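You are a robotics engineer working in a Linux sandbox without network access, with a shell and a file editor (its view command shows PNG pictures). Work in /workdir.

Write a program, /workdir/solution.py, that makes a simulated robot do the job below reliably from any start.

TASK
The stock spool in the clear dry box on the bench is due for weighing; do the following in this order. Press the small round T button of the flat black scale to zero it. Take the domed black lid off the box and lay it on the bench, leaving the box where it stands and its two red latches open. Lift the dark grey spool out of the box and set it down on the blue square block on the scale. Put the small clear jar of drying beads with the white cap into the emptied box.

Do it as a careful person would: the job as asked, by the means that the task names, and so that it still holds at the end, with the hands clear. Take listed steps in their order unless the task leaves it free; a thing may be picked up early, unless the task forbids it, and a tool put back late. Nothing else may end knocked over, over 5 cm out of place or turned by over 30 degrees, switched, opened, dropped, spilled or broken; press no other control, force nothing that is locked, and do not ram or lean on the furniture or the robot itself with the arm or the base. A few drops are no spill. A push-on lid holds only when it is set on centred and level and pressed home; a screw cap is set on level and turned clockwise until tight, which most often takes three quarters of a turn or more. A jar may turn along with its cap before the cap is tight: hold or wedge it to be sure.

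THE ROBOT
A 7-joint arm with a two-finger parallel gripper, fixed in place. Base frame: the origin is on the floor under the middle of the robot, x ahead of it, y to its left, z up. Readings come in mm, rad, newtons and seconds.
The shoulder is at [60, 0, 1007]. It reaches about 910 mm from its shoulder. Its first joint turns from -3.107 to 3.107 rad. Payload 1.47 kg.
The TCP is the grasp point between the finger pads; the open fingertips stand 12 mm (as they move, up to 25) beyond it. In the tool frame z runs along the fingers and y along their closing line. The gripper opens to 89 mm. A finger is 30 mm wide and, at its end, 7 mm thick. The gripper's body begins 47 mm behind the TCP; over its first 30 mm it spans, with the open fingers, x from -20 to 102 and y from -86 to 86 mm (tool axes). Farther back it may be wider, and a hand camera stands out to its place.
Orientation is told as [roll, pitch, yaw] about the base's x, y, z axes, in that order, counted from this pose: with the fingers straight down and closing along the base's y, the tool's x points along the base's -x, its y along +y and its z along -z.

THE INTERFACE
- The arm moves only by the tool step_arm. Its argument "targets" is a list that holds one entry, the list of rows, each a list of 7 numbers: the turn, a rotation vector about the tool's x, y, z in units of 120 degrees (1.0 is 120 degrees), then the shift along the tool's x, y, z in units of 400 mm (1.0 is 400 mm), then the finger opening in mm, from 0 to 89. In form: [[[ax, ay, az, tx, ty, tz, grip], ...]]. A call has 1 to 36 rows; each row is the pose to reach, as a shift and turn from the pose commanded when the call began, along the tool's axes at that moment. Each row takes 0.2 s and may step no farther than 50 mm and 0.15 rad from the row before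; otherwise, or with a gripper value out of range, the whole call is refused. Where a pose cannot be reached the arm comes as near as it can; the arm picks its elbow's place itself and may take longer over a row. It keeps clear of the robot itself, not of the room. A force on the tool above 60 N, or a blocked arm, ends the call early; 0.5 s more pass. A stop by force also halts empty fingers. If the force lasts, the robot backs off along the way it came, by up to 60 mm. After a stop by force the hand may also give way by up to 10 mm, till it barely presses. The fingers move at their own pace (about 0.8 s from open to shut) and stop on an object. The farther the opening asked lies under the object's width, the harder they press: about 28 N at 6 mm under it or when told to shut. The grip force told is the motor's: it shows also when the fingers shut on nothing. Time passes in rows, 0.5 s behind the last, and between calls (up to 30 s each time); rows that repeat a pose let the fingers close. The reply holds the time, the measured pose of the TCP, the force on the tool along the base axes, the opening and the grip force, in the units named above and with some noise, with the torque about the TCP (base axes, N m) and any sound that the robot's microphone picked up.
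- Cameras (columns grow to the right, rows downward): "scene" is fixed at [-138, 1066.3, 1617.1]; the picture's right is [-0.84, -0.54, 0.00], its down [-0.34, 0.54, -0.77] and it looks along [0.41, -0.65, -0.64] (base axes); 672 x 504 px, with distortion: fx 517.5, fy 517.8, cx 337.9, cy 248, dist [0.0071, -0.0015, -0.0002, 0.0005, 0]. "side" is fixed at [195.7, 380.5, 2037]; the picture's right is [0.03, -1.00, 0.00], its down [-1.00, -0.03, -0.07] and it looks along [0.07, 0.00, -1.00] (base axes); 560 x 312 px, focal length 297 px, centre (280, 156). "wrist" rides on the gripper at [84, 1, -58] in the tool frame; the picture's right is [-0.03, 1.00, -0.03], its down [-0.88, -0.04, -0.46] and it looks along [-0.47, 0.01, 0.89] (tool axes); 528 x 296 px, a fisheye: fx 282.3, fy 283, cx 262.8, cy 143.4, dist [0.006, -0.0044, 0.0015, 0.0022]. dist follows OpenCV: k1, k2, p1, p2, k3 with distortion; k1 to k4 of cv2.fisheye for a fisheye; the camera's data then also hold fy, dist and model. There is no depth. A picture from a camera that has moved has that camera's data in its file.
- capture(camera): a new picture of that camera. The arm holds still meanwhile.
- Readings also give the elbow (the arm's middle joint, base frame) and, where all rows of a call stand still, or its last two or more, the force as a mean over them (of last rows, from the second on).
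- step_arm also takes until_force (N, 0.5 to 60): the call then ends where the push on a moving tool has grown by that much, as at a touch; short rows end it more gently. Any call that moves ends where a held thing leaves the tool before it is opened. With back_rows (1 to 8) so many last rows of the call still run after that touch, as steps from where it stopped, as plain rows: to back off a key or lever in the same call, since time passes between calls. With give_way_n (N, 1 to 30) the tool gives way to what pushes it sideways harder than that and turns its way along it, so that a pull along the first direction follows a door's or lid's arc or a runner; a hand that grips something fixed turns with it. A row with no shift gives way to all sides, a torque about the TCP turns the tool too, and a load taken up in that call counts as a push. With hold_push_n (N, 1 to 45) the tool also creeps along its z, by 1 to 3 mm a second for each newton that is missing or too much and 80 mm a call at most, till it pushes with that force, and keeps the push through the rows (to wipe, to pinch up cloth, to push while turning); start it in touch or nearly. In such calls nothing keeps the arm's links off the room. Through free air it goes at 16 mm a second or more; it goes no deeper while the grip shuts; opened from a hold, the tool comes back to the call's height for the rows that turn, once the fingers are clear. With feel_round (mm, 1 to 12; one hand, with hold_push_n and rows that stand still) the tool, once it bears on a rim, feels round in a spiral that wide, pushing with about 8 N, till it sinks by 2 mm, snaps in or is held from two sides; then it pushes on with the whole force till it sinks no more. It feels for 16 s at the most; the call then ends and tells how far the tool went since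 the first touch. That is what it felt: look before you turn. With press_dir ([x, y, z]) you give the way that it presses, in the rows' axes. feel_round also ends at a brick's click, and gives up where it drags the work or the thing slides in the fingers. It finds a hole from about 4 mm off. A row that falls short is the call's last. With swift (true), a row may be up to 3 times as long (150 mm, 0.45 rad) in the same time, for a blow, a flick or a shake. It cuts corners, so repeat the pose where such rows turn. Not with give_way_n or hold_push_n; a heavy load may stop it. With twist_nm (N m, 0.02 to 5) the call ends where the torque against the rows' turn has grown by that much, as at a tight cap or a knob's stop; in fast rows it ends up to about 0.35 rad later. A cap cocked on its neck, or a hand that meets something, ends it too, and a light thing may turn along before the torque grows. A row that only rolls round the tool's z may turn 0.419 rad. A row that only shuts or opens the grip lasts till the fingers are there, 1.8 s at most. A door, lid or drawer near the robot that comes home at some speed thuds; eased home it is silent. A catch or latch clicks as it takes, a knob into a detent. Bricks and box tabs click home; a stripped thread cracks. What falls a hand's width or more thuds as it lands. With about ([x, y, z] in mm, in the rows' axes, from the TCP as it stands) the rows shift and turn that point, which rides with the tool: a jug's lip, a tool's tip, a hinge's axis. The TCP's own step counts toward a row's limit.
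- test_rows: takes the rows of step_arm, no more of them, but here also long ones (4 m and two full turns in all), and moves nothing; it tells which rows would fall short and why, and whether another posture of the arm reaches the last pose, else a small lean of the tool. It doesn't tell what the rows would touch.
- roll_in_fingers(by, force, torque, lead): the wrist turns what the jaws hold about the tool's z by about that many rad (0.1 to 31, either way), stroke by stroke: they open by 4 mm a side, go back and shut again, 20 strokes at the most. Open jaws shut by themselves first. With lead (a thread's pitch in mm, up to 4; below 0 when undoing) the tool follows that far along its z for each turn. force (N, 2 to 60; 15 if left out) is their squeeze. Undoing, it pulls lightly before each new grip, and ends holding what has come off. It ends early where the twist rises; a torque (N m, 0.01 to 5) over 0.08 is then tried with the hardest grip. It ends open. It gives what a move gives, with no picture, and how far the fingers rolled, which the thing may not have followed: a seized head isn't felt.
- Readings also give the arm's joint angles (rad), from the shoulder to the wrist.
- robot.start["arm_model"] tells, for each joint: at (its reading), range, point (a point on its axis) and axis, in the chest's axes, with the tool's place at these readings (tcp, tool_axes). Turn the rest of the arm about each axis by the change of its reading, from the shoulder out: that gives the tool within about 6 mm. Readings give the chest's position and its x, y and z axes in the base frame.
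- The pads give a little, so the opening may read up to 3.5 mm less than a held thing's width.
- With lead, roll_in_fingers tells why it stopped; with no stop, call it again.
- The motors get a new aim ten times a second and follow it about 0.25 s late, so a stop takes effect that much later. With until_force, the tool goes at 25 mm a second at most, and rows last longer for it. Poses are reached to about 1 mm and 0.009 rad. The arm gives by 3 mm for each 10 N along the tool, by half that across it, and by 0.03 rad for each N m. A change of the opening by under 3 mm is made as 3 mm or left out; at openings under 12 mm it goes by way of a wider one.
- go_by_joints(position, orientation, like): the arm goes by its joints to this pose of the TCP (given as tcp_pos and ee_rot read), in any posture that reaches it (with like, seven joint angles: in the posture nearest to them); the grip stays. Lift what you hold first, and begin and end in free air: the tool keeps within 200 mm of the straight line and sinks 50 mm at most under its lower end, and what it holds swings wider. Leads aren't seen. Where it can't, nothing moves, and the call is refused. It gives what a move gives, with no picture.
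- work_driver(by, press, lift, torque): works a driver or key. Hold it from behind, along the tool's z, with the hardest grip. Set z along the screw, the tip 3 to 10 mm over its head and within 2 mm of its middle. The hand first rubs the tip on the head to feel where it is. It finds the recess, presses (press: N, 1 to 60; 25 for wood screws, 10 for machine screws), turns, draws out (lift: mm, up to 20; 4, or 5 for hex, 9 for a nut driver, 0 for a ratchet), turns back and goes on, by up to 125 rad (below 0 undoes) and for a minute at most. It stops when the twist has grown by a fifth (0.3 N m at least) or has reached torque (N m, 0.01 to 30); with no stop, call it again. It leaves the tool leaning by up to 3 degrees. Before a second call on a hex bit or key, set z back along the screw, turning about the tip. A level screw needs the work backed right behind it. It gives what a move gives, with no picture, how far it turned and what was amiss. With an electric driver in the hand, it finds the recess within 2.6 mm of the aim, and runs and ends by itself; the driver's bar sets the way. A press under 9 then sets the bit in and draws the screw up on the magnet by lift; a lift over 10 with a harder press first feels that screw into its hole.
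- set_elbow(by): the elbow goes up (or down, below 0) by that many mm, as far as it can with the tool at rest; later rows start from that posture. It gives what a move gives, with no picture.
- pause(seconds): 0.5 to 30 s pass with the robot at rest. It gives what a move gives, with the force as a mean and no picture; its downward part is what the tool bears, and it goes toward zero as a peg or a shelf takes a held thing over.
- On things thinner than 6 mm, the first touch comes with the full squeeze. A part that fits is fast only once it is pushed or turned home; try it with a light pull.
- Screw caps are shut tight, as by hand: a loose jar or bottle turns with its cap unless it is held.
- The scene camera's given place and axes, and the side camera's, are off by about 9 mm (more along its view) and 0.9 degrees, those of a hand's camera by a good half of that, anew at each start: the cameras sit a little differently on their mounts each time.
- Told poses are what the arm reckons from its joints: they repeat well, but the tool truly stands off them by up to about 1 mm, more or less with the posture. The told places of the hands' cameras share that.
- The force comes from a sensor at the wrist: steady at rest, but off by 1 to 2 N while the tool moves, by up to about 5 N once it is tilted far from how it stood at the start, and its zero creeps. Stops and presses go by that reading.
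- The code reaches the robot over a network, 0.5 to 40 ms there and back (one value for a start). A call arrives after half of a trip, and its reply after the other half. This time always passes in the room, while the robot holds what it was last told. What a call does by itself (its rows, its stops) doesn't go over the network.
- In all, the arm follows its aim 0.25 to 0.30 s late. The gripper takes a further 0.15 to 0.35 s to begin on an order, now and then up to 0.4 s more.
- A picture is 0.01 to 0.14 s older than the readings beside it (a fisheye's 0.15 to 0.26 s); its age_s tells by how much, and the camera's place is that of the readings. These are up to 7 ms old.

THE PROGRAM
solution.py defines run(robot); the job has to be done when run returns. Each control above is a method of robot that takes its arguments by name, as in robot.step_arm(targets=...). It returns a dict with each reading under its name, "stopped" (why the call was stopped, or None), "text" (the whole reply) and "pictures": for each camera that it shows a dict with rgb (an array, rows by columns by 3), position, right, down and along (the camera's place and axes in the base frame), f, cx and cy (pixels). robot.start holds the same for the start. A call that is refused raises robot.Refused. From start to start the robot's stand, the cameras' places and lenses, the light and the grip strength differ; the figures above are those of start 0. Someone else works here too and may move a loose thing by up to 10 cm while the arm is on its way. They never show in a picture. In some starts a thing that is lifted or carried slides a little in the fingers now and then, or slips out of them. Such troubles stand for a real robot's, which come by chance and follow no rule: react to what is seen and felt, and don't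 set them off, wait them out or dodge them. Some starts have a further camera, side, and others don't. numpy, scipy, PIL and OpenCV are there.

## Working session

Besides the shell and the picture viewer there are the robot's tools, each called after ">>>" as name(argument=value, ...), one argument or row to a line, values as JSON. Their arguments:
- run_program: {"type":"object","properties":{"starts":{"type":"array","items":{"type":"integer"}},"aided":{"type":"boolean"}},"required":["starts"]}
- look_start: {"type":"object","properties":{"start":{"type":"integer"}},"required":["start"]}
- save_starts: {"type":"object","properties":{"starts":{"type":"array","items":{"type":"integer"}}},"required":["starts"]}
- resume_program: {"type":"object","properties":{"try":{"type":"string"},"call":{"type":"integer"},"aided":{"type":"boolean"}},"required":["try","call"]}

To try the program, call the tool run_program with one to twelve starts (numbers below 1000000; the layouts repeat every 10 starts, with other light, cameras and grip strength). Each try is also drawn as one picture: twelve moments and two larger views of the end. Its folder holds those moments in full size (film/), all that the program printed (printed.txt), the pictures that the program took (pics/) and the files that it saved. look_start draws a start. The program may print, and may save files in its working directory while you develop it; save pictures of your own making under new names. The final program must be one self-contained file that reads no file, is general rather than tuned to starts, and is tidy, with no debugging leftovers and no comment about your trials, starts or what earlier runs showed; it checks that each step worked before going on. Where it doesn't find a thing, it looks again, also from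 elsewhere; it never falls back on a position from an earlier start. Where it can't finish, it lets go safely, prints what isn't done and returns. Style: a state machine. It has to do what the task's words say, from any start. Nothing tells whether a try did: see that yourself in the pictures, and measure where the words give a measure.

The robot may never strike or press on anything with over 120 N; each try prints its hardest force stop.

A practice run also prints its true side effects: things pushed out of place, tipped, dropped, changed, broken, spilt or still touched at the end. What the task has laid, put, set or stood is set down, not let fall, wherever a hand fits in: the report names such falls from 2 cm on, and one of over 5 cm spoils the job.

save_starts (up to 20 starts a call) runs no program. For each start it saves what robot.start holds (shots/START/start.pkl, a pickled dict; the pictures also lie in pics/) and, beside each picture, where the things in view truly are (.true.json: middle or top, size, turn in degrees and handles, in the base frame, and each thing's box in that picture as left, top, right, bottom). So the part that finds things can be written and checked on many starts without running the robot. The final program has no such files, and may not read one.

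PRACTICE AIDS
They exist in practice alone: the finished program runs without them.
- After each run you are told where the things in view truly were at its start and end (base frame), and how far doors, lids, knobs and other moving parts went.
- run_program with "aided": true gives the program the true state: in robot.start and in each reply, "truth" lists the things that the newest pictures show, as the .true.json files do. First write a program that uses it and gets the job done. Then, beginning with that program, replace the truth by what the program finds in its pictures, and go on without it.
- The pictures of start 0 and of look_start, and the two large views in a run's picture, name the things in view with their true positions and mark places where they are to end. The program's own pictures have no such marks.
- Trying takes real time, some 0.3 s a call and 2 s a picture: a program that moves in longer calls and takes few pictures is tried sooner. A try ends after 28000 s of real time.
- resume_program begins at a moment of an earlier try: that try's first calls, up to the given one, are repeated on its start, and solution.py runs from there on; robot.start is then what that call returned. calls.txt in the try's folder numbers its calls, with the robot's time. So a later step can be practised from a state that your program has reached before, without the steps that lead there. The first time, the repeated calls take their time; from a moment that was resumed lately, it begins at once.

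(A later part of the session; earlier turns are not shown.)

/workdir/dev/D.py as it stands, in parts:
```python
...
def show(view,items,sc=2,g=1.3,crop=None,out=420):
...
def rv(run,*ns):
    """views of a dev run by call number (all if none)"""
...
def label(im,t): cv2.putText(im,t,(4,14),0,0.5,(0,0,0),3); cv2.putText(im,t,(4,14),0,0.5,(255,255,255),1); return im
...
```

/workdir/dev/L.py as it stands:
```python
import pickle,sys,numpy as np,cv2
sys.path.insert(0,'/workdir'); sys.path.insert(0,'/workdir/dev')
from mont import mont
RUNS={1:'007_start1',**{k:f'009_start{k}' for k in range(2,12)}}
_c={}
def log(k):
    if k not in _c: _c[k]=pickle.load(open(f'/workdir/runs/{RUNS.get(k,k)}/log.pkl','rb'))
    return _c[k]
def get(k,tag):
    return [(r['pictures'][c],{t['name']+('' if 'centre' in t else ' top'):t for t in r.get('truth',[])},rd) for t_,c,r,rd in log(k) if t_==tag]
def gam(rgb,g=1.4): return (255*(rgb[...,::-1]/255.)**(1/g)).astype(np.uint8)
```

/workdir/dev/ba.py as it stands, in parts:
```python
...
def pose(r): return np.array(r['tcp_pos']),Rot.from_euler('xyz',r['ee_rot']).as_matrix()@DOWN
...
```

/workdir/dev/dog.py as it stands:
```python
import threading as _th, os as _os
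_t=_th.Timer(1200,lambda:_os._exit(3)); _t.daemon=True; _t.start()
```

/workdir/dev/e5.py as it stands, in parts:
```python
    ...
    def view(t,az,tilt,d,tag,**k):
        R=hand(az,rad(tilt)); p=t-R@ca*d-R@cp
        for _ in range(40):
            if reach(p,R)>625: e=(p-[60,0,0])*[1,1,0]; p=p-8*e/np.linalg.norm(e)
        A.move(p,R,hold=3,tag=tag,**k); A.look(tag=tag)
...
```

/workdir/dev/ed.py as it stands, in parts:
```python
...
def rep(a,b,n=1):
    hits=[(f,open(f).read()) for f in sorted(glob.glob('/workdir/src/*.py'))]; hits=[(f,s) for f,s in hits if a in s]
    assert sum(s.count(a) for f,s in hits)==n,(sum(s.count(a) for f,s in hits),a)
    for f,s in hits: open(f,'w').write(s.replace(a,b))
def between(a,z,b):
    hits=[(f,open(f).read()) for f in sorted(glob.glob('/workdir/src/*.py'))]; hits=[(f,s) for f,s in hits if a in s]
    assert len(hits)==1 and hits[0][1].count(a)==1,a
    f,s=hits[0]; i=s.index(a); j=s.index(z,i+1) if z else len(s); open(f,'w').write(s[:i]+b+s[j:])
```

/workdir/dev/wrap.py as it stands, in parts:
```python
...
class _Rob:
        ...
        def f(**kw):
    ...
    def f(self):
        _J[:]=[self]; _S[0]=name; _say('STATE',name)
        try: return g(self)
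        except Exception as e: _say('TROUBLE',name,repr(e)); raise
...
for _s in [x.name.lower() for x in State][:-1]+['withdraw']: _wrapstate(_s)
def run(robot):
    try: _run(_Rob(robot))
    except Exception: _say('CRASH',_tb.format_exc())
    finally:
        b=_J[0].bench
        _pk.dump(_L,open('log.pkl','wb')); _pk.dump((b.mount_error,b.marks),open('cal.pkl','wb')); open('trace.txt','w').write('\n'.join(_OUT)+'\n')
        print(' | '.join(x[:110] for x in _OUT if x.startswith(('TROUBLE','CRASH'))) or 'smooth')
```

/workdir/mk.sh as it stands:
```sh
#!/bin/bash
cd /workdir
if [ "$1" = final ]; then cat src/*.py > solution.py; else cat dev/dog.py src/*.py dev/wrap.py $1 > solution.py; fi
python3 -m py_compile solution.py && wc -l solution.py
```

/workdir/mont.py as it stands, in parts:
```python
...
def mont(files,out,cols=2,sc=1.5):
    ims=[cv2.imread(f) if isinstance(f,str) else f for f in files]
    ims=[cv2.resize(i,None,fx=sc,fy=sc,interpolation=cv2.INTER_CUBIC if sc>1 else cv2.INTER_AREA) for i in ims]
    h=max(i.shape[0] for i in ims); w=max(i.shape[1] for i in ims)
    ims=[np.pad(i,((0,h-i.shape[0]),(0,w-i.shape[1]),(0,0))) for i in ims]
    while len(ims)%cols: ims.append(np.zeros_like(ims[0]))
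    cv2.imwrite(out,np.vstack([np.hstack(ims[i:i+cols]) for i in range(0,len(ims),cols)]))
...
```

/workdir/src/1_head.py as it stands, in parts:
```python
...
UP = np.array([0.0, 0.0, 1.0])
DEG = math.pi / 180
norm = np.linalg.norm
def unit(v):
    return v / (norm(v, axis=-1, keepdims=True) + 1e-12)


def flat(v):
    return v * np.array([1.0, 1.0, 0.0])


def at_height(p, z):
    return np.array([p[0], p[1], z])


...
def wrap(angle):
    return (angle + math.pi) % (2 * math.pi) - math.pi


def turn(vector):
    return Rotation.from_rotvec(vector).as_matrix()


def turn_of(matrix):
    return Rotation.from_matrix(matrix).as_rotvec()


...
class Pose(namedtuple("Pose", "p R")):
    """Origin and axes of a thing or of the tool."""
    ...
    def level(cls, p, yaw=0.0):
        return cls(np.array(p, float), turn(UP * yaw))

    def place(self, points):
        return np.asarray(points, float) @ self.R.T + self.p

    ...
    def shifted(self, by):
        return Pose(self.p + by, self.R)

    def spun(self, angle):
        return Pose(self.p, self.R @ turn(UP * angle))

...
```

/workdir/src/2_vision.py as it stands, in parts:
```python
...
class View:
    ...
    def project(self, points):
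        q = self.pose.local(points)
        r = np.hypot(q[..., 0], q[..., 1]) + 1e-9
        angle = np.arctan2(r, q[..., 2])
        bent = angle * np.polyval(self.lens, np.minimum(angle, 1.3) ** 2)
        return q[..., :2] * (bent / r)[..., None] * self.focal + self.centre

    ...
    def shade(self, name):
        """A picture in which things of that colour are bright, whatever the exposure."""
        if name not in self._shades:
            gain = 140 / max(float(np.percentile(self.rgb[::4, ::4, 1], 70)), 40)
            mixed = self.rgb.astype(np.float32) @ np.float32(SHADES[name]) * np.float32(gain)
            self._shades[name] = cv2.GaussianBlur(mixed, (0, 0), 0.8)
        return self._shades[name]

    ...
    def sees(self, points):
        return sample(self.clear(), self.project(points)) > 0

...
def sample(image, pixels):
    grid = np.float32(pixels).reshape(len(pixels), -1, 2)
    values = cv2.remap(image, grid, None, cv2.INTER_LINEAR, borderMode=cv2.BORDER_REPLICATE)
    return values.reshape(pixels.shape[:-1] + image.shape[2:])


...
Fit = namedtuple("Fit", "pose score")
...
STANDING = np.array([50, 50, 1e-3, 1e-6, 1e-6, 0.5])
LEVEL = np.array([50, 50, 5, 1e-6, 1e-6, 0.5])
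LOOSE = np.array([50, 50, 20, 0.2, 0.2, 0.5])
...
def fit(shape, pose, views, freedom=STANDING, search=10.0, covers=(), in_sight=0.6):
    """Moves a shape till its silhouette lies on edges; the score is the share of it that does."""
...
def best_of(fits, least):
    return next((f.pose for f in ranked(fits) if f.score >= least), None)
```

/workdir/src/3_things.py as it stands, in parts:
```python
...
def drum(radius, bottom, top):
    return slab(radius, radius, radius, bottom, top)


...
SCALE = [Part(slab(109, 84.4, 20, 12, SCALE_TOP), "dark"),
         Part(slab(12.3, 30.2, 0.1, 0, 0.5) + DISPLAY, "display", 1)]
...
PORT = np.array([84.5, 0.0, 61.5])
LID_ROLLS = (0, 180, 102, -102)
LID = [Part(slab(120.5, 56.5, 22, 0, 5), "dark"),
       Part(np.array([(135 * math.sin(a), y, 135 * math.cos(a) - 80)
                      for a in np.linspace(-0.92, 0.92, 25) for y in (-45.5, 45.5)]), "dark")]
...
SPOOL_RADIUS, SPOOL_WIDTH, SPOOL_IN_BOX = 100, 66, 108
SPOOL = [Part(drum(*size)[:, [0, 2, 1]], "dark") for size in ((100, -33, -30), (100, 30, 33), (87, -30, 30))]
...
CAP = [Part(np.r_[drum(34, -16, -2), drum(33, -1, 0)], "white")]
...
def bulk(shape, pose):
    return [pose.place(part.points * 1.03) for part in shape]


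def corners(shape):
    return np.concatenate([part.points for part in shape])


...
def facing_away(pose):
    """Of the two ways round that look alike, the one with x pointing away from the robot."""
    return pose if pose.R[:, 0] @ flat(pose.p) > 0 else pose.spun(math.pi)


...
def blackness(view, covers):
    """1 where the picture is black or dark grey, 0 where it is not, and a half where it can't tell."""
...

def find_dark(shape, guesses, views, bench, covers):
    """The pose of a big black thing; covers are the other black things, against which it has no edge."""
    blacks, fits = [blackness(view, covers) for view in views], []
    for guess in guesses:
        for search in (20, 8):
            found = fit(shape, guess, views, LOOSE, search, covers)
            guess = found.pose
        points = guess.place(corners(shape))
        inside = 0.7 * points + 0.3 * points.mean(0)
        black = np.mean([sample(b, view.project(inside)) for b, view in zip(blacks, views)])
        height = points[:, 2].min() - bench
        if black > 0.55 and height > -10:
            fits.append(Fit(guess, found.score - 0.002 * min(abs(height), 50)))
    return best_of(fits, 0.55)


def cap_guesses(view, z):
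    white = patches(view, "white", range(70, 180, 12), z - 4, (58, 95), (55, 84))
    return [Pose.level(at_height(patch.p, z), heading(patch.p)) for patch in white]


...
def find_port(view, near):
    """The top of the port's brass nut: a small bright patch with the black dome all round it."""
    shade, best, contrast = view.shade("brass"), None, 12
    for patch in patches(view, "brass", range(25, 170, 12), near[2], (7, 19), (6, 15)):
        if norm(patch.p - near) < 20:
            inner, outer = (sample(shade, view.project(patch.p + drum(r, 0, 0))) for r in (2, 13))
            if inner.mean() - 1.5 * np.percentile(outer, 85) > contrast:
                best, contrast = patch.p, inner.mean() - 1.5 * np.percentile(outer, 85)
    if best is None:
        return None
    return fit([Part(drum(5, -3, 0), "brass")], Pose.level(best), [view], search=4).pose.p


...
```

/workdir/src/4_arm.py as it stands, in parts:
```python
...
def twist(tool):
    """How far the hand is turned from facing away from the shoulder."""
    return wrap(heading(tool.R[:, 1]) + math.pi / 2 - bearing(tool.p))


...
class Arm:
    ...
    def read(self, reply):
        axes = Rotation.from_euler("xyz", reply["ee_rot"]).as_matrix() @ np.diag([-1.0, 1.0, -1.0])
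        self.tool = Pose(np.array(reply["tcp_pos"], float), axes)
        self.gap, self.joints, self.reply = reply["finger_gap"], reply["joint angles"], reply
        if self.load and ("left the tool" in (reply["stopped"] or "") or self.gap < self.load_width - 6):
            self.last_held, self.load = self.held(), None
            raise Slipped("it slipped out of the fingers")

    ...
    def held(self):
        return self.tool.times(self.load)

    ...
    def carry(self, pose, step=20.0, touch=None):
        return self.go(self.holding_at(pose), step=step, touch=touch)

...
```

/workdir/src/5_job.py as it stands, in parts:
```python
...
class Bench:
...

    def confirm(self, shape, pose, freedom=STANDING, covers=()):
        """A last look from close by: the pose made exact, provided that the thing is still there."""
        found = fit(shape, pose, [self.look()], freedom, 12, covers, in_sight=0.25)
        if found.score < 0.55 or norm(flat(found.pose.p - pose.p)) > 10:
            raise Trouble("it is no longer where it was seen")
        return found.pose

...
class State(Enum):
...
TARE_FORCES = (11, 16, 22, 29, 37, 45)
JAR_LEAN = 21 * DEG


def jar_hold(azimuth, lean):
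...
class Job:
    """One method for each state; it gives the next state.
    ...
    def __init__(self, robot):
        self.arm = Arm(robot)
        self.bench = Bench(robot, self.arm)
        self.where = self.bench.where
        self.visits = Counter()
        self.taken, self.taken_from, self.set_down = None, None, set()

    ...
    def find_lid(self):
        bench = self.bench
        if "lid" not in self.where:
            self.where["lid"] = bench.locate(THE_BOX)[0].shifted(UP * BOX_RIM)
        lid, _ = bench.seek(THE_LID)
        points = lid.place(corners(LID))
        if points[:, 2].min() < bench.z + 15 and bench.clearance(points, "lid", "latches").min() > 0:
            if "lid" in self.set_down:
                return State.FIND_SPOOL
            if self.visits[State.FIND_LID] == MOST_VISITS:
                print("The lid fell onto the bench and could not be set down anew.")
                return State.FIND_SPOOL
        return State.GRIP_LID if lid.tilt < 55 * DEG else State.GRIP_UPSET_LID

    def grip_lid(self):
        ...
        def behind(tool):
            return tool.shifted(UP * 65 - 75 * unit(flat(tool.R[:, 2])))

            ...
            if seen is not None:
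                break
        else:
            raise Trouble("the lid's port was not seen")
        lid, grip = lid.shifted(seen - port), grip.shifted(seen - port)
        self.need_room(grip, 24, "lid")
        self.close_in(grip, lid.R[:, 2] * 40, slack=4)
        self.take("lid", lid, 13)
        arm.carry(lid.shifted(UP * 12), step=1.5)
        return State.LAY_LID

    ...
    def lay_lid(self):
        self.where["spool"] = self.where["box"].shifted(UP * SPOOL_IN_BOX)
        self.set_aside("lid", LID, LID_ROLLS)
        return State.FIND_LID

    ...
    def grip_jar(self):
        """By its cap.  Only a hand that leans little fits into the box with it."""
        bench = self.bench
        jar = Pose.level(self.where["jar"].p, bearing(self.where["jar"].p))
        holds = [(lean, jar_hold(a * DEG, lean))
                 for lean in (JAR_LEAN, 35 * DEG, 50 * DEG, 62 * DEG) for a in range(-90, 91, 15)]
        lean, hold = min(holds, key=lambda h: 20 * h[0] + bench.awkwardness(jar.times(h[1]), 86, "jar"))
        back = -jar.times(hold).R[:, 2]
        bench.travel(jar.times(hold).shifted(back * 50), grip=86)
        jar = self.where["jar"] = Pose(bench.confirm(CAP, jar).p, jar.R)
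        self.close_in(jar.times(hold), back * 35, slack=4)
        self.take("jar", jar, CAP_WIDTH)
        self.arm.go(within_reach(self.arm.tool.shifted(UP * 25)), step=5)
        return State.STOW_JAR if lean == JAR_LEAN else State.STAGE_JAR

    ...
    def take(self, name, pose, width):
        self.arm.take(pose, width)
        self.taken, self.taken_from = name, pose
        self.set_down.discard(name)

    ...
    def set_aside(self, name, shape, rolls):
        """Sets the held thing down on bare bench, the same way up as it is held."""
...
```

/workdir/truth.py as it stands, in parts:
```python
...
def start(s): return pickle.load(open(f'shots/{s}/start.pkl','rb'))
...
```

View /workdir/v/m.png

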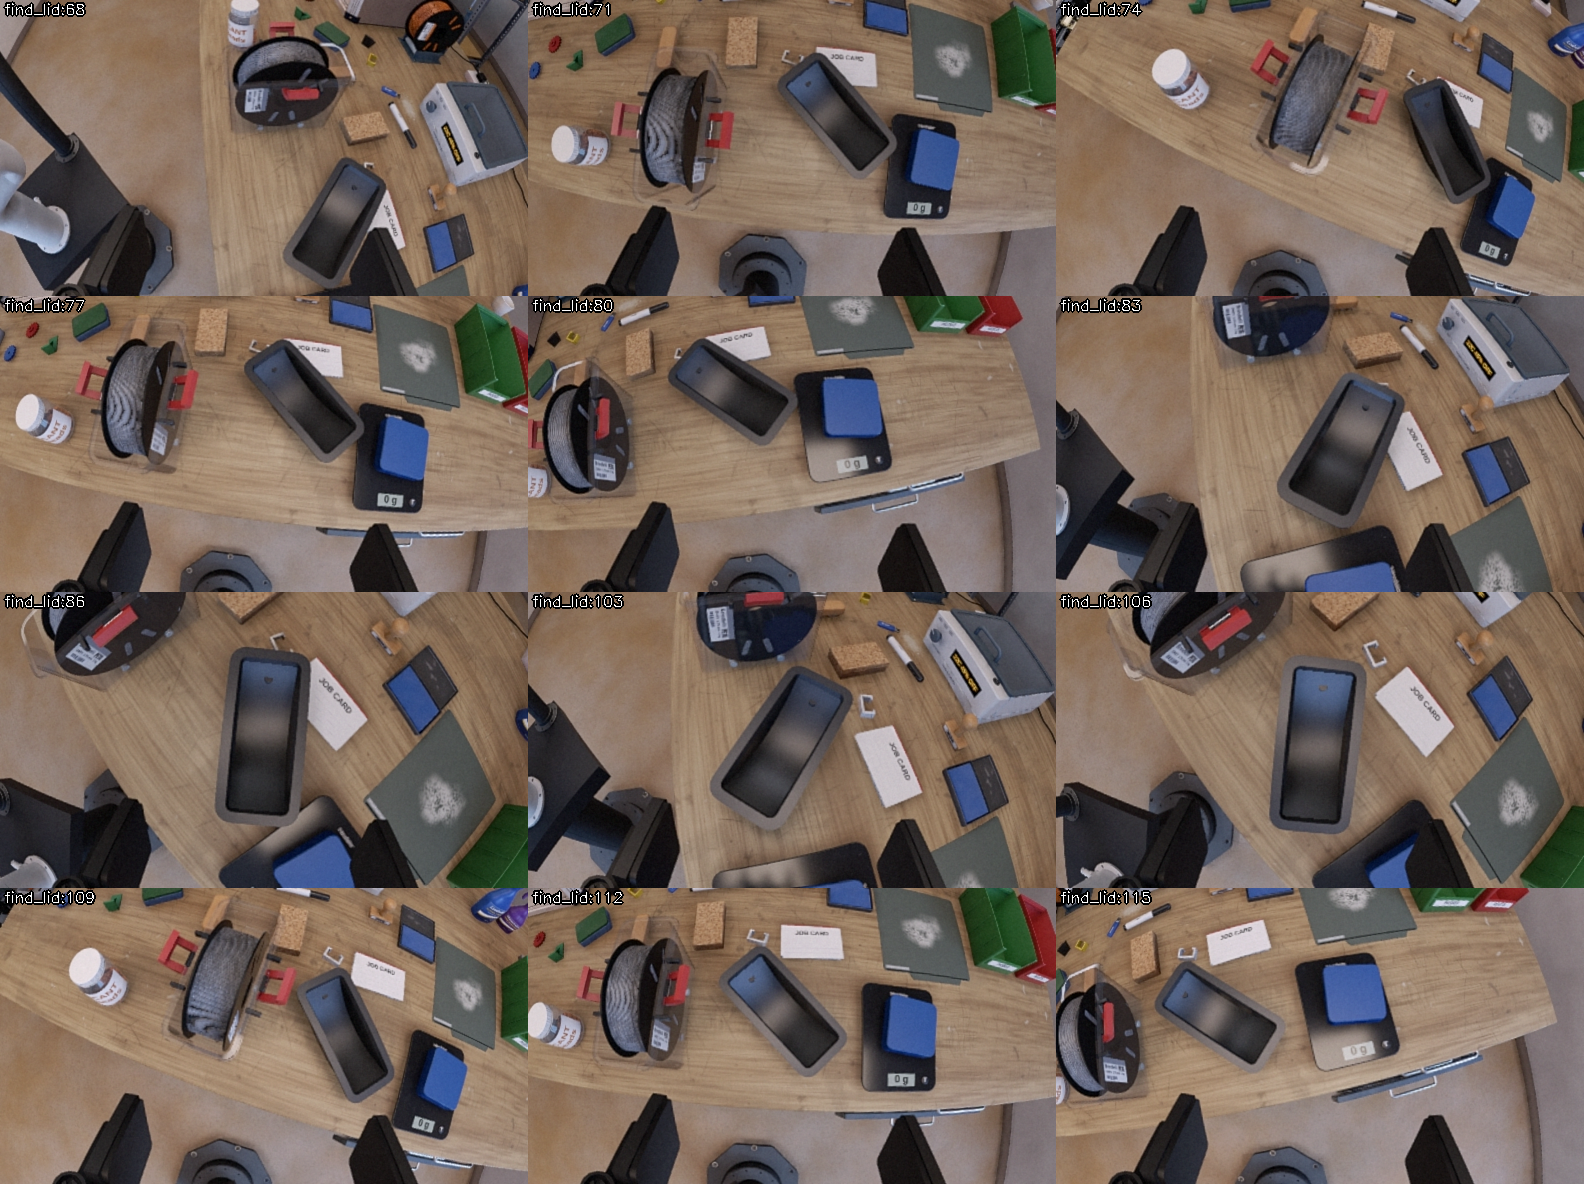

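```bash
cd /workdir && nproc && cat > dev/marg.py <<'E'
exec(open('/workdir/dev/D.py').read())
from multiprocessing import Pool
cv2.setNumThreads(1)
def tpose(name,T):
    if name=='lid':
        t=T['rear dry box lid']; c=np.array(t['centre'])
        if t['tilt']<3: return Pose.level(c-[0,0,29],(t['yaw']+90)*DEG)
        if t['tilt']>175: return Pose(c+[0,0,29],turn(UP*(t['yaw']+90)*DEG)@turn([math.pi,0,0]))
    if name=='spool':
        t=T['filament spool']
        if t['tilt']>87: return Pose.level(t['centre'],t['yaw']*DEG)
    if name=='scale':
        t=T['kitchen scale']; return facing_away(Pose.level(at_height(t['centre'],t['foot_top_z'][0]),(t['yaw']+90)*DEG))
def one(run):
    out=[]
    try: vs=rv(run)
    except Exception as e: return out
    for a,b in zip(vs,vs[1:]):
        st=a.tag.split(':')[0]
        if st!=b.tag.split(':')[0] or st not in('find_lid','find_spool'): continue
        if not(abs(twist(a.tool))>55*DEG and abs(a.pose.R[2,2]+math.cos(28*DEG))<.03): continue
        name=st[5:]; shape={'lid':LID,'spool':SPOOL}[name]
        try: p=tpose(name,b.T)
        except KeyError: continue
        if p is None or not b.sees(p.p[None])[0] or not a.sees(p.p[None])[0]: continue
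        covers=[]
        for n,s in (('scale',SCALE),('lid',LID),('spool',SPOOL)):
            q=tpose(n,b.T) if n!=name and {'scale':'kitchen scale','lid':'rear dry box lid','spool':'filament spool'}[n] in b.T else None
            if q is not None and not(n=='spool' and p.p[2]>b.z+150): covers+=bulk(s,q)
        views=[b,a]; blacks=[blackness(v,covers) for v in views]
        def sc(g):
            for s in (20,8): f=fit(shape,g,views,LOOSE,s,covers,**KW); g=f.pose
            pts=g.place(corners(shape)); ins=.7*pts+.3*pts.mean(0)
            return f.score,np.mean([sample(k,v.project(ins)) for k,v in zip(blacks,views)]),norm(g.place(corners(shape)).mean(0)-p.place(corners(shape)).mean(0)),g
        s,k,e,g=sc(p); rng=np.random.default_rng(0); worst=(0,0,0,0)
        for i in range(8):
            q=Pose(p.p+flat(rng.normal(0,50,3)),turn(UP*rng.normal(0,.5))@p.R@turn([math.pi*(i%2),0,0])) if i else Pose(p.p+p.R[:,2]*56*(name=='lid'),p.R@turn([math.pi,0,0]))
            r=sc(q); ang=min(norm(turn_of(r[3].R.T@p.spun(x).R)) for x in(0,math.pi))/DEG if name=='lid' else math.acos(min(1,abs(r[3].R[:,1]@p.R[:,1])))/DEG
            if (r[2]>15 or ang>20) and r[0]>worst[0]: worst=(*r[:3],ang)
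        out.append((run,b.n,name,round(p.p[2]-b.z),round(p.tilt/DEG),s,k,e,*worst))
    return out
KW=eval(sys.argv[1]) if len(sys.argv)>1 else {}
if __name__=='__main__':
    runs=sorted(os.path.basename(d) for d in glob.glob('/workdir/runs/0[12]*') if int(os.path.basename(d)[:3])>=18)
    R=sum(Pool(os.cpu_count()).map(one,runs),[])
    for name in('lid','spool'):
        r=[x for x in R if x[2]==name]; print(name,len(r),'score pct',np.round(np.percentile([x[5] for x in r],[0,5,25,50]),2),'black',np.round(np.percentile([x[6] for x in r],[0,5,25,50]),2))
        for key in (lambda x:x[5],lambda x:x[6],lambda x:-x[8]):
            for x in sorted(r,key=key)[:5]: print('  ',*x[:5],np.round(x[5:],2))
            print()
E
OMP_NUM_THREADS=1 OPENBLAS_NUM_THREADS=1 timeout 560 python3 dev/marg.py
```

```text
2
lid 84 score pct [0.59 0.78 0.81 0.84] black [0.65 0.91 1.   1.  ]
   021_start27 71 lid 58 180 [  0.59   0.91  24.33   0.88   0.92   4.99 171.04]
   021_start32 69 lid 174 0 [  0.77   1.     1.21   0.57   1.    26.55 177.06]
   021_start26 59 lid 174 0 [  0.77   1.     1.19   0.69   1.    24.51 177.51]
   021_start27 86 lid 58 180 [  0.78   0.89  12.09   0.78   0.88  31.37 172.61]
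   019_start15 61 lid 174 0 [  0.78   1.     2.89   0.71   1.    22.35 175.12]

   018_start2 78 lid -1 0 [  1.     0.65   3.86   1.     0.65  23.25 179.4 ]
   018_start2 117 lid -1 0 [  0.99   0.79   2.1    0.89   0.79  24.22 178.91]
   018_start2 93 lid -1 0 [  0.99   0.8    2.12   0.89   0.79  24.43 178.89]
   021_start27 86 lid 58 180 [  0.78   0.89  12.09   0.78   0.88  31.37 172.61]
   021_start27 71 lid 58 180 [  0.59   0.91  24.33   0.88   0.92   4.99 171.04]

   018_start2 78 lid -1 0 [  1.     0.65   3.86   1.     0.65  23.25 179.4 ]
   018_start6 74 lid 4 0 [  1.     0.92   3.14   1.     0.92  24.61 177.44]
   020_start0 75 lid 0 0 [  1.     1.     1.51   0.91   1.    24.18 177.39]
   021_start24 78 lid 0 0 [  1.     1.     3.77   0.9    1.    24.46 177.34]
   021_start25 81 lid 0 0 [  1.     1.     2.76   0.9    1.    24.95 178.38]

spool 72 score pct [0.23 0.26 0.39 0.73] black [0.6  0.66 0.69 0.92]
   020_start2 213 spool 45 0 [ 0.23  0.87 17.55  0.34  0.93 42.21 27.01]
   021_start26 89 spool 108 0 [ 0.23  0.85 15.14  0.36  0.76 36.27 35.24]
   020_start2 149 spool 45 0 [ 0.24  0.83 37.28  0.31  0.82 68.47  1.75]
   020_start9 264 spool 34 0 [ 0.26  0.97 30.69  0.41  0.92 92.85 26.19]
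   020_start9 231 spool 34 0 [ 0.26  1.   31.51  0.31  1.   32.99 18.19]

   021_start31 104 spool 147 0 [ 0.84  0.6   1.34  0.28  0.59 20.82  8.19]
   021_start27 190 spool 149 0 [ 0.84  0.64  1.25  0.28  0.57 55.47 11.68]
   021_start28 105 spool 148 0 [ 0.69  0.64  1.32  0.27  0.65 23.24 11.64]
   021_start25 112 spool 148 0 [ 0.77  0.65  1.18  0.44  0.57 62.58  8.1 ]
   021_start33 105 spool 148 0 [ 0.73  0.66  1.38  0.27  0.47 50.72 24.37]

   018_start2 123 spool 107 0 [ 0.99  0.94  0.37  0.99  0.95  0.36 24.67]
   018_start3 104 spool 106 0 [ 0.32  0.91 16.62  0.99  0.94  2.53 30.93]
   020_start9 188 spool 34 0 [ 0.54  0.94 20.15  0.54  0.94 20.49 49.05]
   020_start9 130 spool 34 0 [ 0.53  0.94 24.43  0.54  0.95 32.42 51.5 ]
   020_start9 246 spool 34 0 [ 0.54  0.94 20.85  0.54  0.94 20.85 49.88]
```

```bash
cd /workdir && cat > /tmp/a.py <<'E'
import sys; sys.argv=sys.argv[:1]; __name__='x'
exec(open('/workdir/dev/marg.py').read())
np.set_printoptions(precision=2,suppress=True)
ims=[]
for run,ns,name in (('021_start27',(103,106),'lid'),('021_start32',(145,148),'spool')):
    a,b=rv(run,*ns); shape={'lid':LID,'spool':SPOOL}[name]
    t=b.T['rear dry box lid']; print(t)
    if name=='lid': t['tilt']=180
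    p=tpose(name,b.T); covers=bulk(SCALE,tpose('scale',b.T))+(bulk(LID,tpose('lid',b.T)) if name=='spool' else [])
    views=[b,a]; blacks=[blackness(v,covers) for v in views]
    for ins_ in (.6,.4):
        g=p
        for s in (20,8): f=fit(shape,g,views,LOOSE,s,covers,ins_); g=f.pose
        pts=g.place(corners(shape)); ins=.7*pts+.3*pts.mean(0)
        print(f.score,[sample(k,v.project(ins)).mean() for k,v in zip(blacks,views)],g.p,g.tilt/DEG,pts[:,2].min()-b.z)
    ims+=[show(v,[(shape,g)],sc=1.4) for v in views]
    ims+=[cv2.resize(cv2.cvtColor(np.uint8(np.clip(-v.shade('dark')*1.3,0,255)),cv2.COLOR_GRAY2BGR),(739,414)) for v in views]
mont(ims,'v/m.png',4,0.6)
E
python3 /tmp/a.py
```

```text
{'name': 'rear dry box lid', 'centre': [484.0, 452.0, 884.0], 'size': [112.0, 240.0, 57.0], 'yaw': -174.0, 'tilt': 174, 'foot_top_z': [842.0, 926.0]}
0.5426210108413498 [np.float32(0.741933), np.float32(0.99881506)] [471.15 448.45 907.36] 156.9375712382939 -16.54953035575852
0.5426210108413498 [np.float32(0.741933), np.float32(0.99881506)] [471.15 448.45 907.36] 156.9375712382939 -16.54953035575852
{'name': 'rear dry box lid', 'centre': [459.0, 377.0, 883.0], 'size': [112.0, 240.0, 57.0], 'yaw': -48.0, 'tilt': 0, 'foot_top_z': [855.0, 912.0]}
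0.6226251601166835 [np.float32(0.6041555), np.float32(0.7559048)] [ 638.5   217.87 1001.97] 6.193229619357015 46.8486061898077
0.7833412575775585 [np.float32(0.6041555), np.float32(0.7559048)] [ 638.5   217.87 1001.97] 6.193229619357015 46.8486061898077
```

View /workdir/v/m.png

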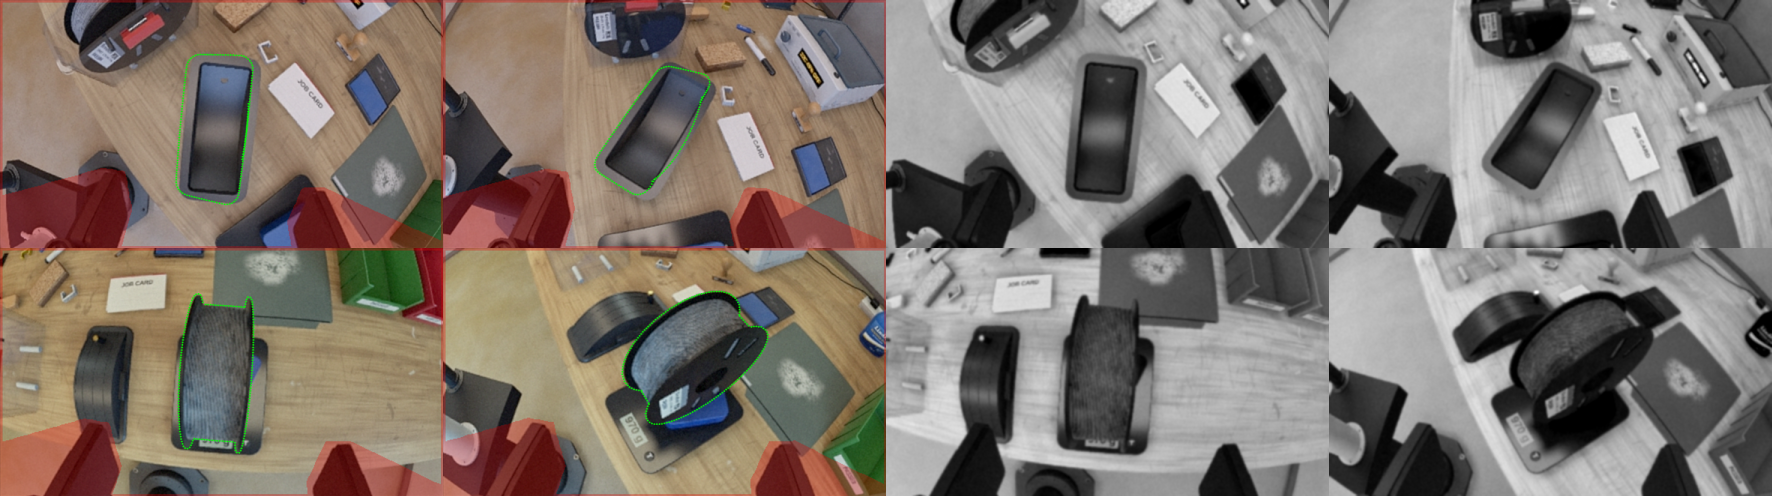

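```bash
cd /workdir && cat > /tmp/e.py <<'E'
import sys; sys.path.insert(0,'dev'); from ed import *
between('def find_dark(','def cap_guesses','''def find_dark(shape, guesses, views, bench, covers):
    """The pose of a big black thing; covers are the other black things, against which it has no edge."""
    blacks, fits = [blackness(view, ()) for view in views], []
    for guess in guesses + [fit(shape, guess, views, LOOSE, 20, covers).pose for guess in guesses]:
        pose, score = fit(shape, guess, views, LOOSE, 6, covers, in_sight=0.5)
        points = pose.place(corners(shape))
        inside = 0.6 * points + 0.4 * points.mean(0)
        black = np.mean([sample(b, view.project(inside)) for b, view in zip(blacks, views)])
        height = points[:, 2].min() - bench
        if score > 0.58 and black > 0.5 and height > -10:
            fits.append(Fit(pose, score - 0.002 * min(abs(height), 50)))
    return best_of(fits, 0)


''')
rep('''    """The top of the port's brass nut: a small bright patch with the black dome all round it."""''','''    """The top of the port's brass nut: a small bright patch with the black dome round it."""''')
rep('''for r in (2, 13))
            if inner.mean() - 1.5 * np.percentile(outer, 85) > contrast:
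                best, contrast = patch.p, inner.mean() - 1.5 * np.percentile(outer, 85)''','''for r in (2, 10))
            if inner.mean() - 1.5 * np.percentile(outer, 70) > contrast:
                best, contrast = patch.p, inner.mean() - 1.5 * np.percentile(outer, 70)''')
rep('''Pose(bench.confirm(CAP, jar).p, jar.R)''','''Pose(bench.confirm(CAP, jar, LEVEL).p, jar.R)''')
E
python3 /tmp/e.py; cat dev/ed.py; grep -c "no room" runs/018*/trace.txt; cat > /tmp/a.py <<'E'
import sys; sys.argv=sys.argv[:1]; __name__='x'
exec(open('/workdir/dev/marg.py').read())
np.set_printoptions(precision=1,suppress=True,linewidth=200)
for d in sorted(glob.glob('runs/02[01]*')):
    run=d[5:]; o=run
    for v in rv(run,'grip_lid')[:2]:
        p=tpose('lid',v.T)
        if p is None: continue
        near=facing_away(p).place(PORT); s=find_port(v,near); s2=find_port(v,facing_away(p).spun(math.pi).place(PORT))
        sh=v.shade('brass'); c=None if s is None else [round(float(x)) for x in (sample(sh,v.project(s+drum(2,0,0))).mean(),np.percentile(sample(sh,v.project(s+drum(10,0,0))),70))]
        o+=f" port {None if s is None else (s-near)[:2]} {c} {s2}"
    for v in rv(run,'grip_jar')[:1]:
        t=v.T['jar lid']; j=Pose.level(at_height(t['centre'],v.z+132)); f=fit(CAP,j,[v],LEVEL,12,(),.25); g=fit(CAP,j,[v],STANDING,12,(),.25)
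        o+=f" cap {f.score:.2f} ({g.score:.2f}) {f.pose.p-at_height(t['centre'],t['foot_top_z'][1])} {v.z+132-t['foot_top_z'][1]:.1f}"
    for v in rv(run,'grip_spool')[:1]:
        t=v.T['rear dry box']; j=Pose.level(at_height(t['centre'],v.z+108),(t['yaw']+90)*DEG); f=fit(SPOOL,j,[v],STANDING,12,(),.25); o+=f" spool {f.score:.2f} {fit(SPOOL,j,[v],LEVEL,12,(),.25).score:.2f}"
    for v in rv(run,'press_tare')[1:2]:
        j=tpose('scale',v.T); j=Pose(at_height(j.p,v.z),j.R); o+=f" scale {fit(SCALE,j,[v],STANDING,12,(),.25).score:.2f} {fit(SCALE,j,[v],LEVEL,12,(),.25).score:.2f}"
    print(o)
E
python3 /tmp/a.py
```

```text
import glob
def rep(a,b,n=1):
    hits=[(f,open(f).read()) for f in sorted(glob.glob('/workdir/src/*.py'))]; hits=[(f,s) for f,s in hits if a in s]
    assert sum(s.count(a) for f,s in hits)==n,(sum(s.count(a) for f,s in hits),a)
    for f,s in hits: open(f,'w').write(s.replace(a,b))
def between(a,z,b):
    hits=[(f,open(f).read()) for f in sorted(glob.glob('/workdir/src/*.py'))]; hits=[(f,s) for f,s in hits if a in s]
    assert len(hits)==1 and hits[0][1].count(a)==1,a
    f,s=hits[0]; i=s.index(a); j=s.index(z,i+1) if z else len(s); open(f,'w').write(s[:i]+b+s[j:])
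runs/018_start0/trace.txt:0
runs/018_start1/trace.txt:5
runs/018_start2/trace.txt:0
runs/018_start3/trace.txt:0
runs/018_start4/trace.txt:0
runs/018_start6/trace.txt:0
runs/018_start7/trace.txt:5
020_start0 port [0.8 0.8] [143, 19] None spool 0.99 0.99 scale 0.93 0.93
020_start1 port [ 1.3 -0.1] [150, 19] None port [ 0.7 -0.5] [150, 19] None spool 0.99 0.99 scale 0.86 0.96
020_start2 port [-0.6 -1.4] [158, 23] None spool 0.99 0.99 scale 0.89 0.88
020_start3 port [-1.   1.9] [169, 21] None spool 0.99 0.98 scale 0.91 0.91
020_start4 port [-0.2 -1.1] [145, 22] None spool 0.99 0.99 scale 0.89 0.89
020_start5 port [-0.4  0.1] [149, 25] None spool 0.98 0.99 scale 0.86 0.86
020_start6 port [0.3 0.5] [138, 17] None spool 0.97 0.99 scale 0.91 0.90
020_start7 port [-0.7 -0.8] [134, 10] None spool 0.98 0.98 scale 0.84 0.86
020_start8 port [ 0.7 -1.9] [151, 14] None spool 0.95 0.95 scale 0.87 0.87
020_start9 port [0.7 0. ] [157, 21] None spool 0.99 0.99 scale 0.86 0.85
021_start24 port [ 1.3 -1.7] [149, 22] None cap 1.00 (1.00) [ 1.3 -0.3  0.5] 0.0 spool 0.99 0.99 scale 0.83 0.83
021_start25 port [ 1.  -0.6] [156, 12] None cap 1.00 (1.00) [1.  0.3 1.2] -0.2 spool 0.99 0.99 scale 0.88 0.88
021_start26 port [-0.8 -0.7] [148, 16] None cap 1.00 (1.00) [ 0.3 -0.9  0.7] 0.2 spool 1.00 0.99 scale 0.89 0.88
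021_start27 port [-0.2 -0.3] [155, 21] None cap 1.00 (1.00) [ 0.5 -0.5  1.5] 0.4 spool 0.99 0.99 scale 0.88 0.88
021_start28 port [ 1.  -1.3] [166, 16] None cap 0.95 (0.95) [ 0.8 -0.7  1.9] 0.4 spool 0.99 0.99 scale 0.90 0.90
021_start29 port [ 0.2 -1.3] [154, 20] None cap 1.00 (1.00) [ 1.4 -0.4  1.4] 0.9 spool 0.99 0.99 scale 0.85 0.85
021_start30 port [ 0.1 -1.5] [164, 25] None cap 0.99 (0.99) [ 0.3 -0.3  0.4] -0.0 spool 0.98 0.98 scale 0.89 0.89
021_start31 port [-1.3 -1.1] [141, 19] None cap 1.00 (1.00) [ 0.2 -0.6  1.5] 0.9 spool 1.00 0.99 scale 0.97 0.96
021_start32 port [ 1.5 -2.7] [138, 18] None port None None None cap 1.00 (0.55) [ 2.1 -1.9 -1.2] 1.4 spool 0.55 0.98 scale 0.81 0.93
021_start33 port [ 1.2 -0.7] [151, 20] None cap 1.00 (1.00) [1.2 0.3 1.7] 0.9 spool 0.98 0.98 scale 0.92 0.92
```

```bash
cd /workdir && cat > /tmp/e.py <<'E'
import sys; sys.path.insert(0,'dev'); from ed import *
rep('def confirm(self, shape, pose, freedom=STANDING, covers=()):','def confirm(self, shape, pose, freedom=LEVEL, covers=()):')
rep('bench.confirm(CAP, jar, LEVEL)','bench.confirm(CAP, jar)')
rep('''self.taken, self.taken_from, self.set_down = None, None, set()''','self.taken, self.set_down = None, set()')
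rep('''self.taken, self.taken_from = name, pose''','self.taken = name')
E
python3 /tmp/e.py; for r in 018_start1 018_start7; do grep -m2 -B7 "TROUBLE" runs/$r/trace.txt | sed 's/  */ /g' | cut -c1-170 | tail -12; done; cat > /tmp/a.py <<'E'
exec(open('/workdir/dev/D.py').read())
ims=[]
for run in ('018_start1','018_start7'):
    vs=[v for v in rv(run,'find_lid')]; print(vs[-1].T['rear dry box lid'],vs[-1].T['rear dry box'])
    ims+=[label(gam(v.rgb,1.4).copy(),v.tag) for v in vs[-2:]]
mont(ims,'v/m.png',2,1.4)
E
python3 /tmp/a.py
```

```text
 67 96.8 [ 436 496 1152] st 531 F [-0.4, -0.2, -1.5] g 12.7 [lid in hand [-40. -80. 7.] tilt 3]
 68 98.5 [ 436 496 1153] st 531 F [-0.5, -0.3, -0.2] g 21.3 <lid moved [ 8. 20. -113.] tilt 62.0>
TROUBLE lay_lid Slipped('injected')
--
 69 100.3 [ 468 306 1267] st 627 F [-0.8, -0.1, -0.2] g 88.3 
 70 101.2 [ 469 304 1268] st 628 F [-0.7, -0.5, -0.1] g 88.3 
 71 look
 72 104.1 [ 314 429 1301] st 554 F [-0.4, -0.1, 0.0] g 88.3 
 73 105.1 [ 312 431 1301] st 554 F [-0.5, 0.0, -0.2] g 88.3 
 74 look
STATE grip_upset_lid
TROUBLE grip_upset_lid Trouble('the hand has no room at the lid')
 70 94.5 [ 421 586 1164] st 609 F [0.2, 0.3, -1.4] g 12.9 [lid in hand [-40. -79. 8.] tilt 1]
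 71 96.2 [ 421 586 1163] st 609 F [0.3, 0.1, 0.1] g 21.1 <lid moved [ 12. 2. -113.] tilt 81.0>
TROUBLE lay_lid Slipped('injected')
--
 72 98.2 [ 430 340 1274] st 627 F [-0.2, 0.0, 0.8] g 88.8 <lid moved [ 5. -6. 0.] tilt 62.0>
 73 99.1 [ 430 342 1274] st 628 F [0.4, 0.1, 0.3] g 88.8 
 74 look
 75 102.1 [ 332 469 1312] st 595 F [0.0, 0.6, 0.0] g 88.8 
 76 103.0 [ 332 469 1311] st 595 F [-0.1, 0.1, 0.1] g 88.8 
 77 look
STATE grip_upset_lid
TROUBLE grip_upset_lid Trouble('the hand has no room at the lid')
{'name': 'rear dry box lid', 'centre': [373.0, 475.0, 1003.0], 'size': [112.0, 240.0, 57.0], 'yaw': -52.0, 'tilt': 62, 'foot_top_z': [938.0, 1068.0]} {'name': 'rear dry box', 'centre': [304.0, 538.0, 935.0], 'size': [134.0, 234.0, 174.0], 'yaw': -52.0, 'tilt': 0, 'foot_top_z': [848.0, 1022.0]}
{'name': 'rear dry box lid', 'centre': [377.0, 529.0, 1013.0], 'size': [112.0, 240.0, 57.0], 'yaw': -41.0, 'tilt': 62, 'foot_top_z': [950.0, 1076.0]} {'name': 'rear dry box', 'centre': [305.0, 592.0, 943.0], 'size': [134.0, 234.0, 174.0], 'yaw': -41.0, 'tilt': 0, 'foot_top_z': [856.0, 1030.0]}
```

View /workdir/v/m.png

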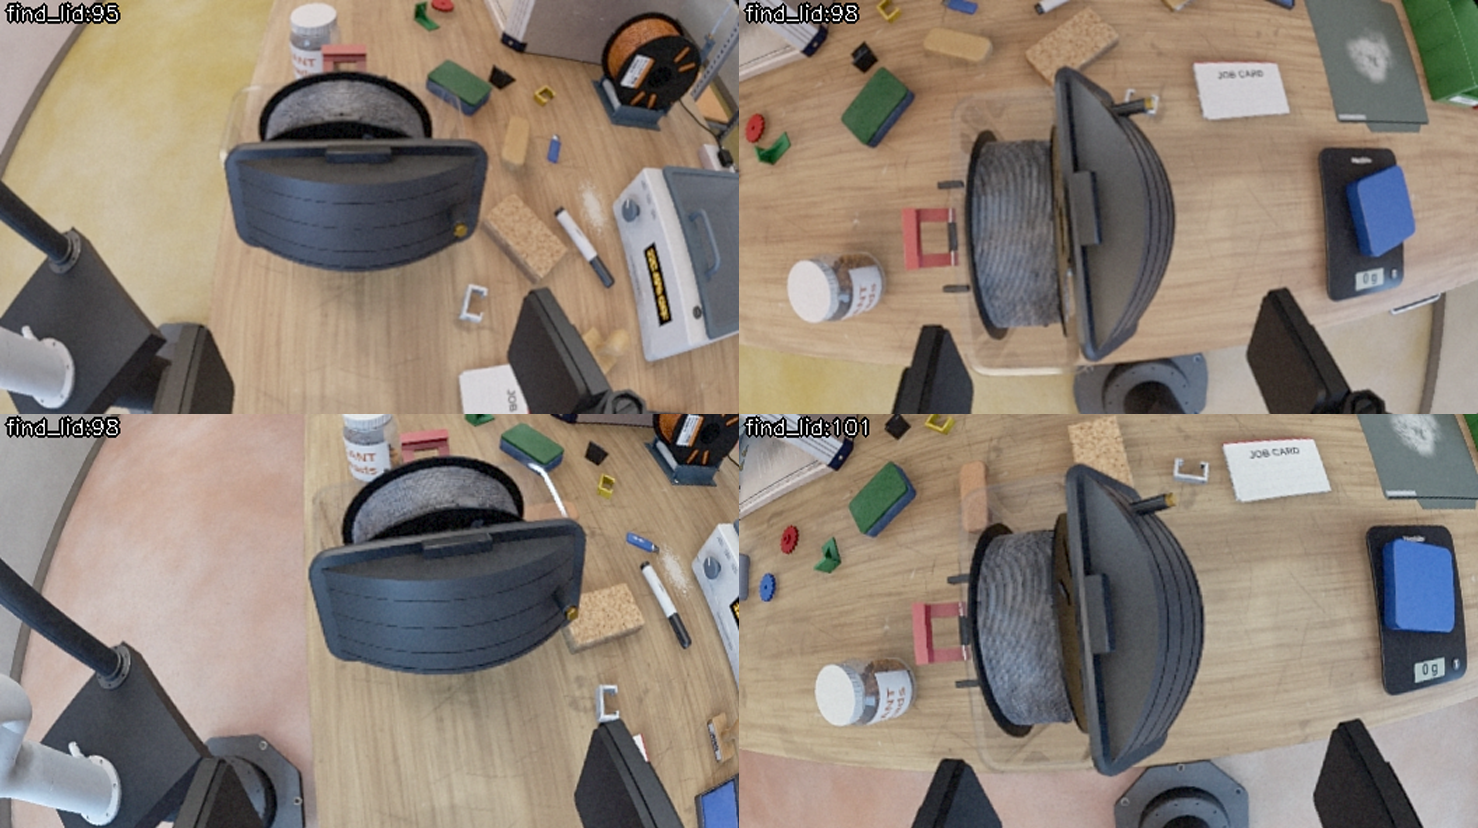

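```bash
cd /workdir && cat > /tmp/e.py <<'E'
import sys; sys.path.insert(0,'dev'); from ed import *
rep('return tool.shifted(UP * 65 - 75 * unit(flat(tool.R[:, 2])))','return tool.shifted(-100 * tool.R[:, 2])')
rep('lid.tilt < 55 * DEG else','lid.tilt < UPSET else')
rep('JAR_LEAN = 21 * DEG\n','JAR_LEAN = 21 * DEG\nUPSET = 78 * DEG\n')
rep('''        arm.carry(lid.shifted(UP * 12), step=1.5)
''','''        arm.carry(lid.shifted(lid.R[:, 2] * 12), step=1.5)
        arm.carry(lid.shifted(lid.R[:, 2] * 45), step=10)
''')
rep('self.set_aside("lid", LID, LID_ROLLS)','self.set_aside("lid", LID, (0,) if self.arm.held().tilt < UPSET else LID_ROLLS)')
E
python3 /tmp/e.py; cat dev/lidonly.py; ./mk.sh dev/lidonly.py
```

```text
Job.find_spool=lambda self: State.DONE
1347 solution.py
```

>>> resume_program(
  try="018_start1",
  call=70,
  aided=true,
)

```text
start 1: the program crashed; ended at 101 s after 0 calls; force stops 0; side effects: drybox3 lid was dropped, not set down; picture: runs/022_start1/film.png
truly, at the start (base frame, mm): kitchen scale tare button middle [545.0, 60.0, 867.0], slid to -0.0 (shut 0.0, open 2.0); rear dry box middle [304.0, 538.0, 935.0], turned -52.0 degrees; filament spool middle [304.0, 538.0, 956.0], turned 39.0 degrees; weighing riser top [604.0, 148.0, 896.0], turned -42.0 degrees; desiccant jar middle [110.0, 703.0, 912.0], turned -52.0 degrees; rear dry box right latch middle [353.0, 475.0, 1028.0], turned to 60.0 degrees (shut 0.0, open 60.0); rear dry box lid middle [304.0, 538.0, 1051.0], turned -52.0 degrees
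truly, at the end (base frame, mm): kitchen scale tare button middle [545.0, 60.0, 867.0], slid to -0.0 (shut 0.0, open 2.0); rear dry box middle [304.0, 538.0, 935.0], turned -52.0 degrees; filament spool middle [305.0, 538.0, 956.0], turned -138.0 degrees; weighing riser top [604.0, 148.0, 896.0], turned -42.0 degrees; desiccant jar middle [110.0, 703.0, 912.0], turned -52.0 degrees; rear dry box right latch middle [353.0, 475.0, 1028.0], turned to 60.0 degrees (shut 0.0, open 60.0); rear dry box lid middle [373.0, 475.0, 1003.0], turned -52.0 degrees; rear dry box left latch middle [256.0, 601.0, 1028.0], turned to 60.0 degrees (shut 0.0, open 60.0); weighing riser middle [604.0, 148.0, 881.0], turned -38.0 degrees; kitchen scale middle [579.0, 156.0, 857.0], turned -52.0 degrees
truly, parts that move: kitchen scale tare button slides from 0 (shut) to 2 (open) mm: -0 at the start, -0 to 1.9 on the way, -0 at the end; rear dry box right latch turns from 0 (shut) to 60 (open) degrees: 60 at the start, 60 to 60 on the way, 60 at the end; rear dry box left latch turns from 0 (shut) to 60 (open) degrees: 60 at the start, 60 to 60 on the way, 60 at the end; tool drawer slides from 0 (shut) to 380 (open) mm: 27.5 at the start, 27.5 to 27.5 on the way, 27.5 at the end; spares drawer slides from 0 (shut) to 380 (open) mm: 0 at the start, 0 to 0 on the way, 0 at the end; dryer heat dial turns from -50 (shut) to 50 (open) degrees: -50 at the start, -50 to -50 on the way, -50 at the end
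Traceback (most recent call last):
  File "solution.py", line 1343, in run
    b=_J[0].bench
      ~~^^^
IndexError: list index out of range
```

```bash
cd /workdir && python3 - <<'E'
s=open('dev/wrap.py').read()
s=s.replace("""def run(robot):
    try: _run""","""def run(robot):
    P=robot.start.setdefault('pictures',{})
    for c in ('scene','wrist'):
        if c not in P: P[c]=robot.capture(camera=c)['pictures'][c]
    try: _run""")
open('dev/wrap.py','w').write(s)
E
./mk.sh dev/lidonly.py
```

```text
1350 solution.py
```

>>> resume_program(
  try="018_start1",
  call=70,
  aided=true,
)

```text
start 1: the program ran to its end; ended at 343 s after 225 calls; force stops 0; side effects: drybox3 lid was dropped, not set down; picture: runs/023_start1/film.png
truly, at the start (base frame, mm): kitchen scale tare button middle [545.0, 60.0, 867.0], slid to -0.0 (shut 0.0, open 2.0); rear dry box middle [304.0, 538.0, 935.0], turned -52.0 degrees; filament spool middle [304.0, 538.0, 956.0], turned 39.0 degrees; weighing riser top [604.0, 148.0, 896.0], turned -42.0 degrees; desiccant jar middle [110.0, 703.0, 912.0], turned -52.0 degrees; rear dry box right latch middle [353.0, 475.0, 1028.0], turned to 60.0 degrees (shut 0.0, open 60.0); rear dry box lid middle [304.0, 538.0, 1051.0], turned -52.0 degrees
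truly, at the end (base frame, mm): kitchen scale tare button middle [545.0, 60.0, 867.0], slid to -0.0 (shut 0.0, open 2.0); rear dry box middle [304.0, 538.0, 935.0], turned -52.0 degrees; filament spool middle [305.0, 538.0, 956.0], turned -138.0 degrees; weighing riser top [604.0, 148.0, 896.0], turned -42.0 degrees; desiccant jar middle [110.0, 703.0, 912.0], turned -52.0 degrees
truly, parts that move: kitchen scale tare button slides from 0 (shut) to 2 (open) mm: -0 at the start, -0 to 1.9 on the way, -0 at the end; rear dry box right latch turns from 0 (shut) to 60 (open) degrees: 60 at the start, 60 to 60 on the way, 60 at the end; rear dry box left latch turns from 0 (shut) to 60 (open) degrees: 60 at the start, 60 to 60 on the way, 60 at the end; dryer start key slides from 0 (shut) to 2 (open) mm: -0 at the start, -0 to -0 on the way, -0 at the end; tool drawer slides from 0 (shut) to 380 (open) mm: 27.5 at the start, 27.5 to 27.5 on the way, 27.5 at the end; spares drawer slides from 0 (shut) to 380 (open) mm: 0 at the start, 0 to 0 on the way, 0 at the end
Not done: laying the lid on the bench, setting the spool on the block, putting the jar into the box (the box was not found).
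TROUBLE find_lid Trouble('the box was not found') | TROUBLE find_lid Trouble('the box was not found') | TROUBLE find_lid Trouble('the box was not found') | TROUBLE find_lid Trouble('the box was not found') | TROUBLE find_lid Trouble('the box was not found') | TROUBLE find_lid Trouble('the box was not found')
```

```bash
cd /workdir && cat > dev/mid.py <<'E'

def _pt(self):
    t=_T['rear dry box']; self.where['box']=facing_away(Pose.level(at_height(t['centre'],self.bench.z),(t['yaw']+90)*DEG))
    self.where['spool']=self.where['box'].shifted(UP*SPOOL_IN_BOX)
    self.where['lid']=Pose(at_height(_T['rear dry box lid']['centre'],self.bench.z+242),self.where['box'].R)
    return State.FIND_LID
Job.press_tare=_pt
Job.find_spool=lambda self: State.DONE
E
./mk.sh dev/mid.py
```

```text
1356 solution.py
```

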